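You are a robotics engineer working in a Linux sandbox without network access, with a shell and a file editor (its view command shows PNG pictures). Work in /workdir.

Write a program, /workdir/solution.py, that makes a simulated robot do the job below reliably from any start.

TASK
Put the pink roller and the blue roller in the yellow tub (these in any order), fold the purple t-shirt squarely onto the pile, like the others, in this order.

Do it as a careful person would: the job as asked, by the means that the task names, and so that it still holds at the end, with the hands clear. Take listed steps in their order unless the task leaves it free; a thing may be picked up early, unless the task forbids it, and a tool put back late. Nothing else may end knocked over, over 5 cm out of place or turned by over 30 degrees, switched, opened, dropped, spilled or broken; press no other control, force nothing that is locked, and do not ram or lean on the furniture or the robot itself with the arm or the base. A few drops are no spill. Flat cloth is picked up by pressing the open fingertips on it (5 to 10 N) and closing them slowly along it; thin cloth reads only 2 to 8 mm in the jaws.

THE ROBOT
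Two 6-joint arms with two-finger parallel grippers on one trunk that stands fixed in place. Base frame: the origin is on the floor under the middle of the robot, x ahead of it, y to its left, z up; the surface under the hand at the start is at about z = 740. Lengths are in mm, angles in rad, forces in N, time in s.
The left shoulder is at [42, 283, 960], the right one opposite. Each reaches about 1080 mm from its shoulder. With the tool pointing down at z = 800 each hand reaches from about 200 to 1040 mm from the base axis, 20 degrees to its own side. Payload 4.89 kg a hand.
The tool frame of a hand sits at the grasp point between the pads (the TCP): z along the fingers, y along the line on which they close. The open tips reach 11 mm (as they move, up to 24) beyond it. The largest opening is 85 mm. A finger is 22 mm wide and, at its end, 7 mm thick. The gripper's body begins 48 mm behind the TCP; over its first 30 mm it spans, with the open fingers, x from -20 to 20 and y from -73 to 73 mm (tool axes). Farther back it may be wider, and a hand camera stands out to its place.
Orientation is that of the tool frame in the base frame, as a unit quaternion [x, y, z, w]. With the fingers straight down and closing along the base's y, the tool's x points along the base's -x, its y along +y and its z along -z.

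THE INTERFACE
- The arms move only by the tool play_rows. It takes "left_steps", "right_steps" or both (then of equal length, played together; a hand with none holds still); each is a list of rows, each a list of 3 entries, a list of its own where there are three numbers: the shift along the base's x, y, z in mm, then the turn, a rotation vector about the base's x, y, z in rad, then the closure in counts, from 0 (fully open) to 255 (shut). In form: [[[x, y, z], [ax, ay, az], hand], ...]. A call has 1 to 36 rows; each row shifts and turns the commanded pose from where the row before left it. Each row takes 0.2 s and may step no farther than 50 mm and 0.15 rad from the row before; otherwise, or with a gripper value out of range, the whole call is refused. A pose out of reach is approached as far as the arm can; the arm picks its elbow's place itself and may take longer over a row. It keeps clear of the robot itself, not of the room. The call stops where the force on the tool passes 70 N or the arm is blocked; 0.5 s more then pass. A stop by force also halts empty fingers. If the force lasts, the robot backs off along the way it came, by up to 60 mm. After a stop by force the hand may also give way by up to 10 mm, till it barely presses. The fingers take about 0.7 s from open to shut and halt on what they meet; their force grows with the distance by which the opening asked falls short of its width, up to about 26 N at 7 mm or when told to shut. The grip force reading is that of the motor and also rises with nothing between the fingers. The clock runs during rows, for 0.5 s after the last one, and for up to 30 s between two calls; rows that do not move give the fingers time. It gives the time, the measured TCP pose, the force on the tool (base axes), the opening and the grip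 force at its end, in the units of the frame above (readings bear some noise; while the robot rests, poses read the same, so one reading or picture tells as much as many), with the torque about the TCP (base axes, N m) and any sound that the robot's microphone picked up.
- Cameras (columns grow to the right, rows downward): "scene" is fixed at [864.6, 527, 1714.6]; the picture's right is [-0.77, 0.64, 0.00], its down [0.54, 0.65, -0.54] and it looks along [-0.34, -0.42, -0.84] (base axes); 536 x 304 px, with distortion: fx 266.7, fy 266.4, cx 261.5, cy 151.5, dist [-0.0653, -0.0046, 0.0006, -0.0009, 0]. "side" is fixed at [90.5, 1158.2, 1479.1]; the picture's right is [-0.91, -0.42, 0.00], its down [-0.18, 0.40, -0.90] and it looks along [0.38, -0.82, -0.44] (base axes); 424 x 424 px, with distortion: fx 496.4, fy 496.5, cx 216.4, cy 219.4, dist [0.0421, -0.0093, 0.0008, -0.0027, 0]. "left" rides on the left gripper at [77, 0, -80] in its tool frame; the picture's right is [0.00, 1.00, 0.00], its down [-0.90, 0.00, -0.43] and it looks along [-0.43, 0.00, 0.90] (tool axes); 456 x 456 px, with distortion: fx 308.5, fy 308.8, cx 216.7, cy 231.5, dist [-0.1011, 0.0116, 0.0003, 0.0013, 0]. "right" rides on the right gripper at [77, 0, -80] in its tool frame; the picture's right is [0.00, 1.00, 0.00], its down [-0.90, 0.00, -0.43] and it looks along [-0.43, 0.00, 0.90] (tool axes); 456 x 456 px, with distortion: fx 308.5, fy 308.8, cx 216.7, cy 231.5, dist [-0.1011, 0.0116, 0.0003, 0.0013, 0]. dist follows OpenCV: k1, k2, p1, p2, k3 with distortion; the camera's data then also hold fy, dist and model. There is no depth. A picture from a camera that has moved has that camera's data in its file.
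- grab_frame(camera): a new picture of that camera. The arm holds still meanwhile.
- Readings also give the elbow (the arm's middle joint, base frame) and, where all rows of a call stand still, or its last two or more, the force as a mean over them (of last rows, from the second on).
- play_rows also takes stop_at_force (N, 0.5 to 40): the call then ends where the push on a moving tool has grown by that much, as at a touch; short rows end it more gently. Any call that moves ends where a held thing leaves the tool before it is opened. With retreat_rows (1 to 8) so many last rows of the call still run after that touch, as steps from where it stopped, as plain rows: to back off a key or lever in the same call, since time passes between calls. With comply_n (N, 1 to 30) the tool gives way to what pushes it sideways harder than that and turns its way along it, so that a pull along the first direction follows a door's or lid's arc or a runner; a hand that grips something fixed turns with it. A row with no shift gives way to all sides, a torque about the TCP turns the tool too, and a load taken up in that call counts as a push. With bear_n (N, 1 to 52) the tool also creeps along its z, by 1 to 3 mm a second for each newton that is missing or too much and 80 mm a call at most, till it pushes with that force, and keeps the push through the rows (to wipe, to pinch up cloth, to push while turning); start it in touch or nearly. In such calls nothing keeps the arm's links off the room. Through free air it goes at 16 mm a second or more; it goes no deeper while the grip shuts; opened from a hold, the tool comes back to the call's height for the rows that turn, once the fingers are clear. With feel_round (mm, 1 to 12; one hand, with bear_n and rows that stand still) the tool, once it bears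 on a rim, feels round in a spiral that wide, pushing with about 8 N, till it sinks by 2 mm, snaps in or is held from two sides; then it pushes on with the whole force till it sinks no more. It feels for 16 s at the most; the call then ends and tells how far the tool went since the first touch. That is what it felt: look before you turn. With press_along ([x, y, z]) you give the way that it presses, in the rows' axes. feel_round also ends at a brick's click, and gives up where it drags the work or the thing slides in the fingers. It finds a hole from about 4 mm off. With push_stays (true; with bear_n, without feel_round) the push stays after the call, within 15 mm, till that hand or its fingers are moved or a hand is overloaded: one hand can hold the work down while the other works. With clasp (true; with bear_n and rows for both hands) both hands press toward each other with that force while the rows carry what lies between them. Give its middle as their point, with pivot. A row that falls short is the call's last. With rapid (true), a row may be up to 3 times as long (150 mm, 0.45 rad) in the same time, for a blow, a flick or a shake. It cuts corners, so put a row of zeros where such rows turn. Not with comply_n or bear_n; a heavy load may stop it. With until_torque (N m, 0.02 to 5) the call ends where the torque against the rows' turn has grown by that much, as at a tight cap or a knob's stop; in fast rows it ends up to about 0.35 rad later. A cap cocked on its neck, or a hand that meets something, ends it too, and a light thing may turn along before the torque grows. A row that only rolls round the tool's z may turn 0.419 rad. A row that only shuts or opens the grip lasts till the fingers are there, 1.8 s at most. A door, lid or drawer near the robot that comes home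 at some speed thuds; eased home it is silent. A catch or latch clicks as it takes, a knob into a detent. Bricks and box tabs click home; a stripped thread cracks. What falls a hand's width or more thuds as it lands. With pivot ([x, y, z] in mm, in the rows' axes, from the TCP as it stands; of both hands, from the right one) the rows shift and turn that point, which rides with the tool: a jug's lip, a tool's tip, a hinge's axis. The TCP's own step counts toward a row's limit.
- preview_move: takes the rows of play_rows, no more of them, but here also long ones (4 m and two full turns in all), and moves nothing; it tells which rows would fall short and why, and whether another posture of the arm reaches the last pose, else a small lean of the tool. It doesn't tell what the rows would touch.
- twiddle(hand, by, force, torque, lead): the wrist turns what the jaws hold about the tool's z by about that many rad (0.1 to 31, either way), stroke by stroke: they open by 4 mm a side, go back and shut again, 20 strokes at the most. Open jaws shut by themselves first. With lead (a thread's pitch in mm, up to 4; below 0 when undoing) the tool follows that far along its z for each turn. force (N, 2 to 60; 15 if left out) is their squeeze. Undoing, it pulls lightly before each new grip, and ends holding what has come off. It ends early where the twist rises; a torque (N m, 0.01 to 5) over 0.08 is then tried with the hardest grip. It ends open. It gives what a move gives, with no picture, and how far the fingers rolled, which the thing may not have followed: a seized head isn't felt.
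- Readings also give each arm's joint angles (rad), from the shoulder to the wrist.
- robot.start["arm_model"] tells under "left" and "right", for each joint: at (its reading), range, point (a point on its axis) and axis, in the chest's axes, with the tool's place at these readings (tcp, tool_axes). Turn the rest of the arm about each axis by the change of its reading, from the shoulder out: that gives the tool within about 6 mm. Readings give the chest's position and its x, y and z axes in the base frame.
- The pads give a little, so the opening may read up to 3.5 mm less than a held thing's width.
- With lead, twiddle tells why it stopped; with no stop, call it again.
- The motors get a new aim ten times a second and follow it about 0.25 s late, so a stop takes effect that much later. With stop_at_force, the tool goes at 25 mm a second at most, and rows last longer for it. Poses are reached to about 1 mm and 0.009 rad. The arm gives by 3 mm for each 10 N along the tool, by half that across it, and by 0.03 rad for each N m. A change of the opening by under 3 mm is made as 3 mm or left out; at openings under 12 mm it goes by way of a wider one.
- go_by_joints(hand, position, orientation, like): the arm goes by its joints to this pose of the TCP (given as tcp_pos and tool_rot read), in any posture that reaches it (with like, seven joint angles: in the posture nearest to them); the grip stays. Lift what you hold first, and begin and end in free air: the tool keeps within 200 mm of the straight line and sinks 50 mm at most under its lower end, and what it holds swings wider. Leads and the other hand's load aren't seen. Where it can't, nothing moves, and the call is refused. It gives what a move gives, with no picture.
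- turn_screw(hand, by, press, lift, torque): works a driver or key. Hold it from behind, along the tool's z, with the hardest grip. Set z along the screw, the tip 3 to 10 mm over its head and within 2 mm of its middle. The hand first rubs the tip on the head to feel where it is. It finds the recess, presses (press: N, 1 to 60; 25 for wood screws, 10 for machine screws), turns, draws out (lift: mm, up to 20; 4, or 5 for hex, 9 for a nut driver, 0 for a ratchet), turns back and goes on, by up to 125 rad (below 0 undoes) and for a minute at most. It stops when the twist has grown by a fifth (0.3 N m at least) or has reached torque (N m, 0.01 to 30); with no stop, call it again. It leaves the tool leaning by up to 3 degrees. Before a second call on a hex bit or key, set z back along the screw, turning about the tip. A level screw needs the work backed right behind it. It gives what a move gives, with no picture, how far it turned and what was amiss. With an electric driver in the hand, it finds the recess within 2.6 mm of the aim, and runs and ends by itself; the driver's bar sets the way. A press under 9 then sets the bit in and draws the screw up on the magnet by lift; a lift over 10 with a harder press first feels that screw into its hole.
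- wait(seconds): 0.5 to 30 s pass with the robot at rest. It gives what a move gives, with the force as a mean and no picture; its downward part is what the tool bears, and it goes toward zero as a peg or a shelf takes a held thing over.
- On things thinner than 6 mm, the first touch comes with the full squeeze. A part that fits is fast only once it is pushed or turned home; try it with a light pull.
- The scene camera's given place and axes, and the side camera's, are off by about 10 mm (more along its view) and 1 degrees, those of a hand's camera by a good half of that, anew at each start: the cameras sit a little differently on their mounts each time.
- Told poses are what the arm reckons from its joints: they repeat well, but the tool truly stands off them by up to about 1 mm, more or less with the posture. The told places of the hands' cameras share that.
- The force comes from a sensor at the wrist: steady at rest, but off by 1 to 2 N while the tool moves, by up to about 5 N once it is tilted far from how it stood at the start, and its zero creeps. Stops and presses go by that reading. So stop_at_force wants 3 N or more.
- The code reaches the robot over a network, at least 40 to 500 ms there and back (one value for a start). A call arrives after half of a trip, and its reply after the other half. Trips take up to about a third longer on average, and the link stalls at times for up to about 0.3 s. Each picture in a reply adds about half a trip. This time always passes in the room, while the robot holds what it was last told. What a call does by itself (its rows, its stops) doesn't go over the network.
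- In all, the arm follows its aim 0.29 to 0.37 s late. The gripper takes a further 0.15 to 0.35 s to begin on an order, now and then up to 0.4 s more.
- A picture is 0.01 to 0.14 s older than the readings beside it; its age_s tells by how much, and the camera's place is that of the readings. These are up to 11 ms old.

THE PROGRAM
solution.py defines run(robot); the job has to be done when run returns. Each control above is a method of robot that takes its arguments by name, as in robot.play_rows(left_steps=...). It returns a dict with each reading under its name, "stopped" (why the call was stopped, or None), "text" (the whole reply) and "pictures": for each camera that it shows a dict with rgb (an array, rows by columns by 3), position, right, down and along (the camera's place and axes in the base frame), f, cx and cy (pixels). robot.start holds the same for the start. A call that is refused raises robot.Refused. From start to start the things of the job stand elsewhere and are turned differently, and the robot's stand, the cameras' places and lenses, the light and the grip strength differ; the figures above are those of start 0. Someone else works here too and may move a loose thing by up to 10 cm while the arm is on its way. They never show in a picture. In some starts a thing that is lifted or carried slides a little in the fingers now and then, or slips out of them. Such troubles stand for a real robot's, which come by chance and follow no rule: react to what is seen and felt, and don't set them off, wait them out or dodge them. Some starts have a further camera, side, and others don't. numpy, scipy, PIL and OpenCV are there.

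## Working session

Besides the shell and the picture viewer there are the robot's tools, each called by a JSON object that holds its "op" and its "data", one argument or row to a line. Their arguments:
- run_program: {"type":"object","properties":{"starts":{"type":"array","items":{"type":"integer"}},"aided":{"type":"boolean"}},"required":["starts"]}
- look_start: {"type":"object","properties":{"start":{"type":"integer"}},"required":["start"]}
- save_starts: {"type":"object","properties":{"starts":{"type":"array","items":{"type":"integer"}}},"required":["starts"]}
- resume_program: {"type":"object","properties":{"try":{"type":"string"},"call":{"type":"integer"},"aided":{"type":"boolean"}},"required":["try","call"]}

Start 0 reads:
t: 0.0
left_tcp_pos: [514.1, 224.4, 1055.5]
left_tool_rot: [0.0, 1.0, 0.0, 0.0]
left_ft_force: [0.0, 0.0, 0.0]
left_wrist_torque: [0.0, 0.0, 0.0]
left_opening: 85.1
left_gripper_force: 0.1
left_joint angles: [0.133, -0.014, 0.0, 1.81, 1.796, 1.571, 0.133]
left_elbow: [53.1, 413.9, 1385.0]
right_tcp_pos: [560.7, -193.2, 1052.6]
right_tool_rot: [0.0, 1.0, 0.0, 0.0]
right_ft_force: [0.0, 0.0, 0.0]
right_wrist_torque: [0.0, 0.0, 0.0]
right_opening: 85.1
right_gripper_force: 0.0
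right_joint angles: [0.178, 0.12, 0.0, 1.676, 1.794, 1.571, 0.178]
right_elbow: [109.2, -403.9, 1382.1]
chest position: [0.0, 0.0, 960.2]
chest axes: [[1.0, 0.0, 0.0], [0.0, 1.0, 0.0], [0.0, 0.0, 1.0]]
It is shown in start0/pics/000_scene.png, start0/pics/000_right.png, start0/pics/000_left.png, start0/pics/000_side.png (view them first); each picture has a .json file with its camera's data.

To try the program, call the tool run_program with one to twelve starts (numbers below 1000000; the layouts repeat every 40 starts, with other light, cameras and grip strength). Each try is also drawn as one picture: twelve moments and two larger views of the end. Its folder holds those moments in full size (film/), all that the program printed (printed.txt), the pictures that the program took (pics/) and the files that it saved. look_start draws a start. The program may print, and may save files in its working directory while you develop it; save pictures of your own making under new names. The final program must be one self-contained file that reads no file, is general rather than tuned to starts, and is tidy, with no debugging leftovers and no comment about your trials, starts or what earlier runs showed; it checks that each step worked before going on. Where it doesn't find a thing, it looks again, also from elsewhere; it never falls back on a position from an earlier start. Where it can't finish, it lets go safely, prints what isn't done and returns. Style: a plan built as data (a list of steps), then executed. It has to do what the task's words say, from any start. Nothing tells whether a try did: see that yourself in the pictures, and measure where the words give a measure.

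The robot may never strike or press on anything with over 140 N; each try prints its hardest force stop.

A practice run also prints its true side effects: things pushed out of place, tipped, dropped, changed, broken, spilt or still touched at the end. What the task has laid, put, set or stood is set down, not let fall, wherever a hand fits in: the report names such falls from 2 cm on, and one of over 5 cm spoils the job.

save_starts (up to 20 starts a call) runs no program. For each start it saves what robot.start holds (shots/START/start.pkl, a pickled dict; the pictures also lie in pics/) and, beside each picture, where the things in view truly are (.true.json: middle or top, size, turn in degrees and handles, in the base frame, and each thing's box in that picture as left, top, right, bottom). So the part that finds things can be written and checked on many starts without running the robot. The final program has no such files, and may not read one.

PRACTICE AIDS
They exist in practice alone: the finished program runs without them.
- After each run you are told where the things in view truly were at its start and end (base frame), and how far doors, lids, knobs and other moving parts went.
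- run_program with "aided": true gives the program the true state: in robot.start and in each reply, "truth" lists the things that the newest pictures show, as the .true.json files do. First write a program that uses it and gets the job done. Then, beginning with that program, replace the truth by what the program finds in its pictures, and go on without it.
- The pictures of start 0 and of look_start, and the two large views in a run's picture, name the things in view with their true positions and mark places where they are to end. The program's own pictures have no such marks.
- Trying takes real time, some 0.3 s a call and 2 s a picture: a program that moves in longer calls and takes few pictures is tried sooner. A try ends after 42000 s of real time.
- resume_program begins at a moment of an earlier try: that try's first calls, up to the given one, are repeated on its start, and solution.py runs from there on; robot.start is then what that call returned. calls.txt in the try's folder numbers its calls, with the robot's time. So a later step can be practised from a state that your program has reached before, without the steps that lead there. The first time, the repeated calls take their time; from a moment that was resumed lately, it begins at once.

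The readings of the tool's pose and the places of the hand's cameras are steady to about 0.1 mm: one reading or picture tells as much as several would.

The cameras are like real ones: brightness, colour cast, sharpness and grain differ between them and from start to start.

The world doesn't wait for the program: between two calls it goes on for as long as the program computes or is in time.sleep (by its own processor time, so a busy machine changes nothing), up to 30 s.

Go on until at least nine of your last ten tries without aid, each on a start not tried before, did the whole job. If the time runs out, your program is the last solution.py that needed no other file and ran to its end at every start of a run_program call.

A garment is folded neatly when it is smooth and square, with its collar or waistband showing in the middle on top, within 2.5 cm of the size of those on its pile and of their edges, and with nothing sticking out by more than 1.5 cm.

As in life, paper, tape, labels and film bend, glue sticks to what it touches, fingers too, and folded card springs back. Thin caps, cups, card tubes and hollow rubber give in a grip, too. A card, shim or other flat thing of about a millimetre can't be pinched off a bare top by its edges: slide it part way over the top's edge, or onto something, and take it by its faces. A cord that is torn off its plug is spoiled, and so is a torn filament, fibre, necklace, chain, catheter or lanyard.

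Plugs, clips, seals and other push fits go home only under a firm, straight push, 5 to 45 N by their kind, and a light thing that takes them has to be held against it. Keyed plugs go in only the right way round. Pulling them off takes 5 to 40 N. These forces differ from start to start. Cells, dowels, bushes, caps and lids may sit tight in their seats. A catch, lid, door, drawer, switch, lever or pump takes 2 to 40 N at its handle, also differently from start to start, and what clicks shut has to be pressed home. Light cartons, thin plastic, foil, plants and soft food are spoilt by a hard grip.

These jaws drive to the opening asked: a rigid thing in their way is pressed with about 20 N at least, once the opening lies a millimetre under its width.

```bash
cd /workdir; ls -laR . | head -50; cat start0/pics/*.json; nproc; free -g; python3 -V; pip list 2>/dev/null
```

```text
.:
total 16
drwxr-xr-x  4 agent agent 4096 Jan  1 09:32 .
drwxr-xr-x 22 root  root  4096 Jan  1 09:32 ..
drwxr-xr-x  2 agent agent 4096 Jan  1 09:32 pics
drwxr-xr-x  3 agent agent 4096 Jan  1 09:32 start0

./pics:
total 8
drwxr-xr-x 2 agent agent 4096 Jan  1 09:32 .
drwxr-xr-x 4 agent agent 4096 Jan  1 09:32 ..

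./start0:
total 12
drwxr-xr-x 3 agent agent 4096 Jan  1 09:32 .
drwxr-xr-x 4 agent agent 4096 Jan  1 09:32 ..
drwxr-xr-x 2 agent agent 4096 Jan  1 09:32 pics

./start0/pics:
total 924
drwxr-xr-x 2 agent agent   4096 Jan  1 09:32 .
drwxr-xr-x 3 agent agent   4096 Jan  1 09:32 ..
-rw-r--r-- 1 agent agent    273 Jan  1  1970 000_left.json
-rw-r--r-- 1 agent agent 246302 Jan  1  1970 000_left.png
-rw-r--r-- 1 agent agent    269 Jan  1  1970 000_right.json
-rw-r--r-- 1 agent agent 198983 Jan  1  1970 000_right.png
-rw-r--r-- 1 agent agent    276 Jan  1  1970 000_scene.json
-rw-r--r-- 1 agent agent 211904 Jan  1  1970 000_scene.png
-rw-r--r-- 1 agent agent    276 Jan  1  1970 000_side.json
-rw-r--r-- 1 agent agent 256802 Jan  1  1970 000_side.png
{"position": [437.7, 224.7, 1134.8], "right": [-0.0004, 1.0, -0.0006], "down": [0.9022, 0.0006, 0.4313], "along": [0.4313, -0.0005, -0.9022], "f": 308.5, "cx": 216.7, "cy": 231.5, "fy": 308.8, "dist": [-0.1011, 0.0116, 0.0003, 0.0013, 0], "model": "radial", "age_s": 0.032}{"position": [483.1, -194.0, 1132.5], "right": [-0.001, 1.0, -0.0005], "down": [0.9024, 0.0011, 0.4308], "along": [0.4308, 0.0, -0.9024], "f": 308.5, "cx": 216.7, "cy": 231.5, "fy": 308.8, "dist": [-0.1011, 0.0116, 0.0003, 0.0013, 0], "model": "radial", "age_s": 0.032}{"position": [864.6, 527.0, 1714.6], "right": [-0.7723, 0.6352, 0.0], "down": [0.5356, 0.6513, -0.5375], "along": [-0.3414, -0.4152, -0.8432], "f": 266.7, "cx": 261.5, "cy": 151.5, "fy": 266.4, "dist": [-0.0653, -0.0046, 0.0006, -0.0009, 0], "model": "radial", "age_s": 0.061}{"position": [90.5, 1158.2, 1479.1], "right": [-0.9064, -0.4224, 0.0], "down": [-0.1844, 0.3956, -0.8997], "along": [0.3801, -0.8155, -0.4365], "f": 496.4, "cx": 216.4, "cy": 219.4, "fy": 496.5, "dist": [0.0421, -0.0093, 0.0008, -0.0027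, 0], "model": "radial", "age_s": 0.058}2
               total        used        free      shared  buff/cache   available
Mem:               3           0           3           0           0           3
Swap:              0           0           0
Python 3.13.15
```

View /workdir/start0/pics/000_scene.png

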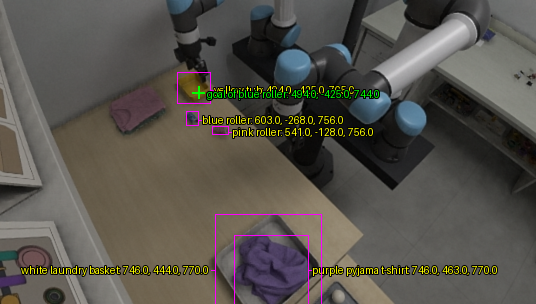

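View /workdir/start0/pics/000_right.png

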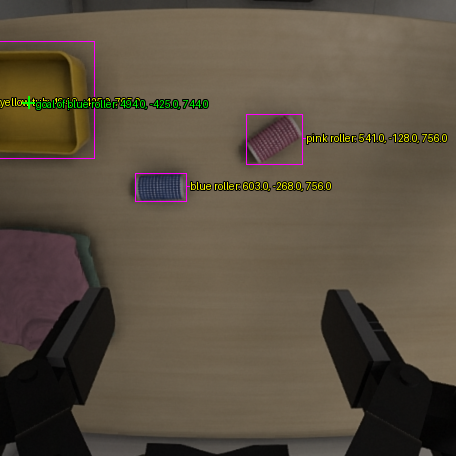

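View /workdir/start0/pics/000_left.png

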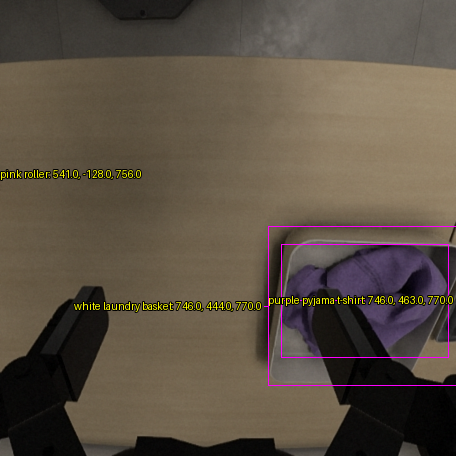

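View /workdir/start0/pics/000_side.png

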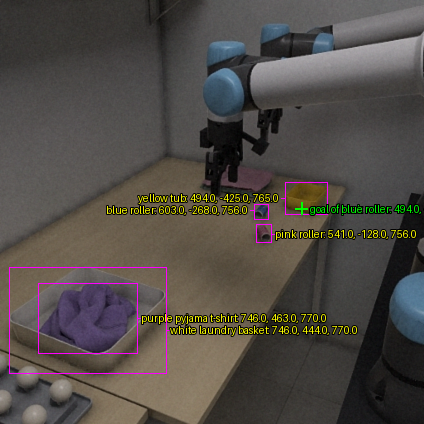

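{"op": "save_starts", "data": {
  "starts": [0,1,2,3,4,5,6,7,8,9,10,11,12,13,14,15,16,17,18,19]
}}

```text
shots/0: start.pkl, pics/000_scene.true.json, pics/000_right.true.json, pics/000_left.true.json, pics/000_side.true.json
shots/1: start.pkl, pics/000_scene.true.json, pics/000_right.true.json, pics/000_left.true.json, pics/000_side.true.json
shots/2: start.pkl, pics/000_scene.true.json, pics/000_right.true.json, pics/000_left.true.json, pics/000_side.true.json
shots/3: start.pkl, pics/000_scene.true.json, pics/000_right.true.json, pics/000_left.true.json, pics/000_side.true.json
shots/4: start.pkl, pics/000_scene.true.json, pics/000_right.true.json, pics/000_left.true.json, pics/000_side.true.json
shots/5: start.pkl, pics/000_scene.true.json, pics/000_right.true.json, pics/000_left.true.json, pics/000_side.true.json
shots/6: start.pkl, pics/000_scene.true.json, pics/000_right.true.json, pics/000_left.true.json, pics/000_side.true.json
shots/7: start.pkl, pics/000_scene.true.json, pics/000_right.true.json, pics/000_left.true.json, pics/000_side.true.json
shots/8: start.pkl, pics/000_scene.true.json, pics/000_right.true.json, pics/000_left.true.json, pics/000_side.true.json
shots/9: start.pkl, pics/000_scene.true.json, pics/000_right.true.json, pics/000_left.true.json, pics/000_side.true.json
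shots/10: start.pkl, pics/000_scene.true.json, pics/000_right.true.json, pics/000_left.true.json, pics/000_side.true.json
shots/11: start.pkl, pics/000_scene.true.json, pics/000_right.true.json, pics/000_left.true.json, pics/000_side.true.json
shots/12: start.pkl, pics/000_scene.true.json, pics/000_right.true.json, pics/000_left.true.json, pics/000_side.true.json
shots/13: start.pkl, pics/000_scene.true.json, pics/000_right.true.json, pics/000_left.true.json, pics/000_side.true.json
shots/14: start.pkl, pics/000_scene.true.json, pics/000_right.true.json, pics/000_left.true.json, pics/000_side.true.json
shots/15: start.pkl, pics/000_scene.true.json, pics/000_right.true.json, pics/000_left.true.json, pics/000_side.true.json
shots/16: start.pkl, pics/000_scene.true.json, pics/000_right.true.json, pics/000_left.true.json, pics/000_side.true.json
shots/17: start.pkl, pics/000_scene.true.json, pics/000_right.true.json, pics/000_left.true.json, pics/000_side.true.json
shots/18: start.pkl, pics/000_scene.true.json, pics/000_right.true.json, pics/000_left.true.json, pics/000_side.true.json
shots/19: start.pkl, pics/000_scene.true.json, pics/000_right.true.json, pics/000_left.true.json, pics/000_side.true.json
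```

{"op": "save_starts", "data": {
  "starts": [20,21,22,23,24,25,26,27,28,29,30,31,32,33,34,35,36,37,38,39]
}}

```text
shots/20: start.pkl, pics/000_scene.true.json, pics/000_right.true.json, pics/000_left.true.json, pics/000_side.true.json
shots/21: start.pkl, pics/000_scene.true.json, pics/000_right.true.json, pics/000_left.true.json, pics/000_side.true.json
shots/22: start.pkl, pics/000_scene.true.json, pics/000_right.true.json, pics/000_left.true.json, pics/000_side.true.json
shots/23: start.pkl, pics/000_scene.true.json, pics/000_right.true.json, pics/000_left.true.json, pics/000_side.true.json
shots/24: start.pkl, pics/000_scene.true.json, pics/000_right.true.json, pics/000_left.true.json, pics/000_side.true.json
shots/25: start.pkl, pics/000_scene.true.json, pics/000_right.true.json, pics/000_left.true.json, pics/000_side.true.json
shots/26: start.pkl, pics/000_scene.true.json, pics/000_right.true.json, pics/000_left.true.json, pics/000_side.true.json
shots/27: start.pkl, pics/000_scene.true.json, pics/000_right.true.json, pics/000_left.true.json, pics/000_side.true.json
shots/28: start.pkl, pics/000_scene.true.json, pics/000_right.true.json, pics/000_left.true.json, pics/000_side.true.json
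shots/29: start.pkl, pics/000_scene.true.json, pics/000_right.true.json, pics/000_left.true.json, pics/000_side.true.json
shots/30: start.pkl, pics/000_scene.true.json, pics/000_right.true.json, pics/000_left.true.json, pics/000_side.true.json
shots/31: start.pkl, pics/000_scene.true.json, pics/000_right.true.json, pics/000_left.true.json, pics/000_side.true.json
shots/32: start.pkl, pics/000_scene.true.json, pics/000_right.true.json, pics/000_left.true.json, pics/000_side.true.json
shots/33: start.pkl, pics/000_scene.true.json, pics/000_right.true.json, pics/000_left.true.json, pics/000_side.true.json
shots/34: start.pkl, pics/000_scene.true.json, pics/000_right.true.json, pics/000_left.true.json, pics/000_side.true.json
shots/35: start.pkl, pics/000_scene.true.json, pics/000_right.true.json, pics/000_left.true.json, pics/000_side.true.json
shots/36: start.pkl, pics/000_scene.true.json, pics/000_right.true.json, pics/000_left.true.json, pics/000_side.true.json
shots/37: start.pkl, pics/000_scene.true.json, pics/000_right.true.json, pics/000_left.true.json, pics/000_side.true.json
shots/38: start.pkl, pics/000_scene.true.json, pics/000_right.true.json, pics/000_left.true.json, pics/000_side.true.json
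shots/39: start.pkl, pics/000_scene.true.json, pics/000_right.true.json, pics/000_left.true.json, pics/000_side.true.json
```

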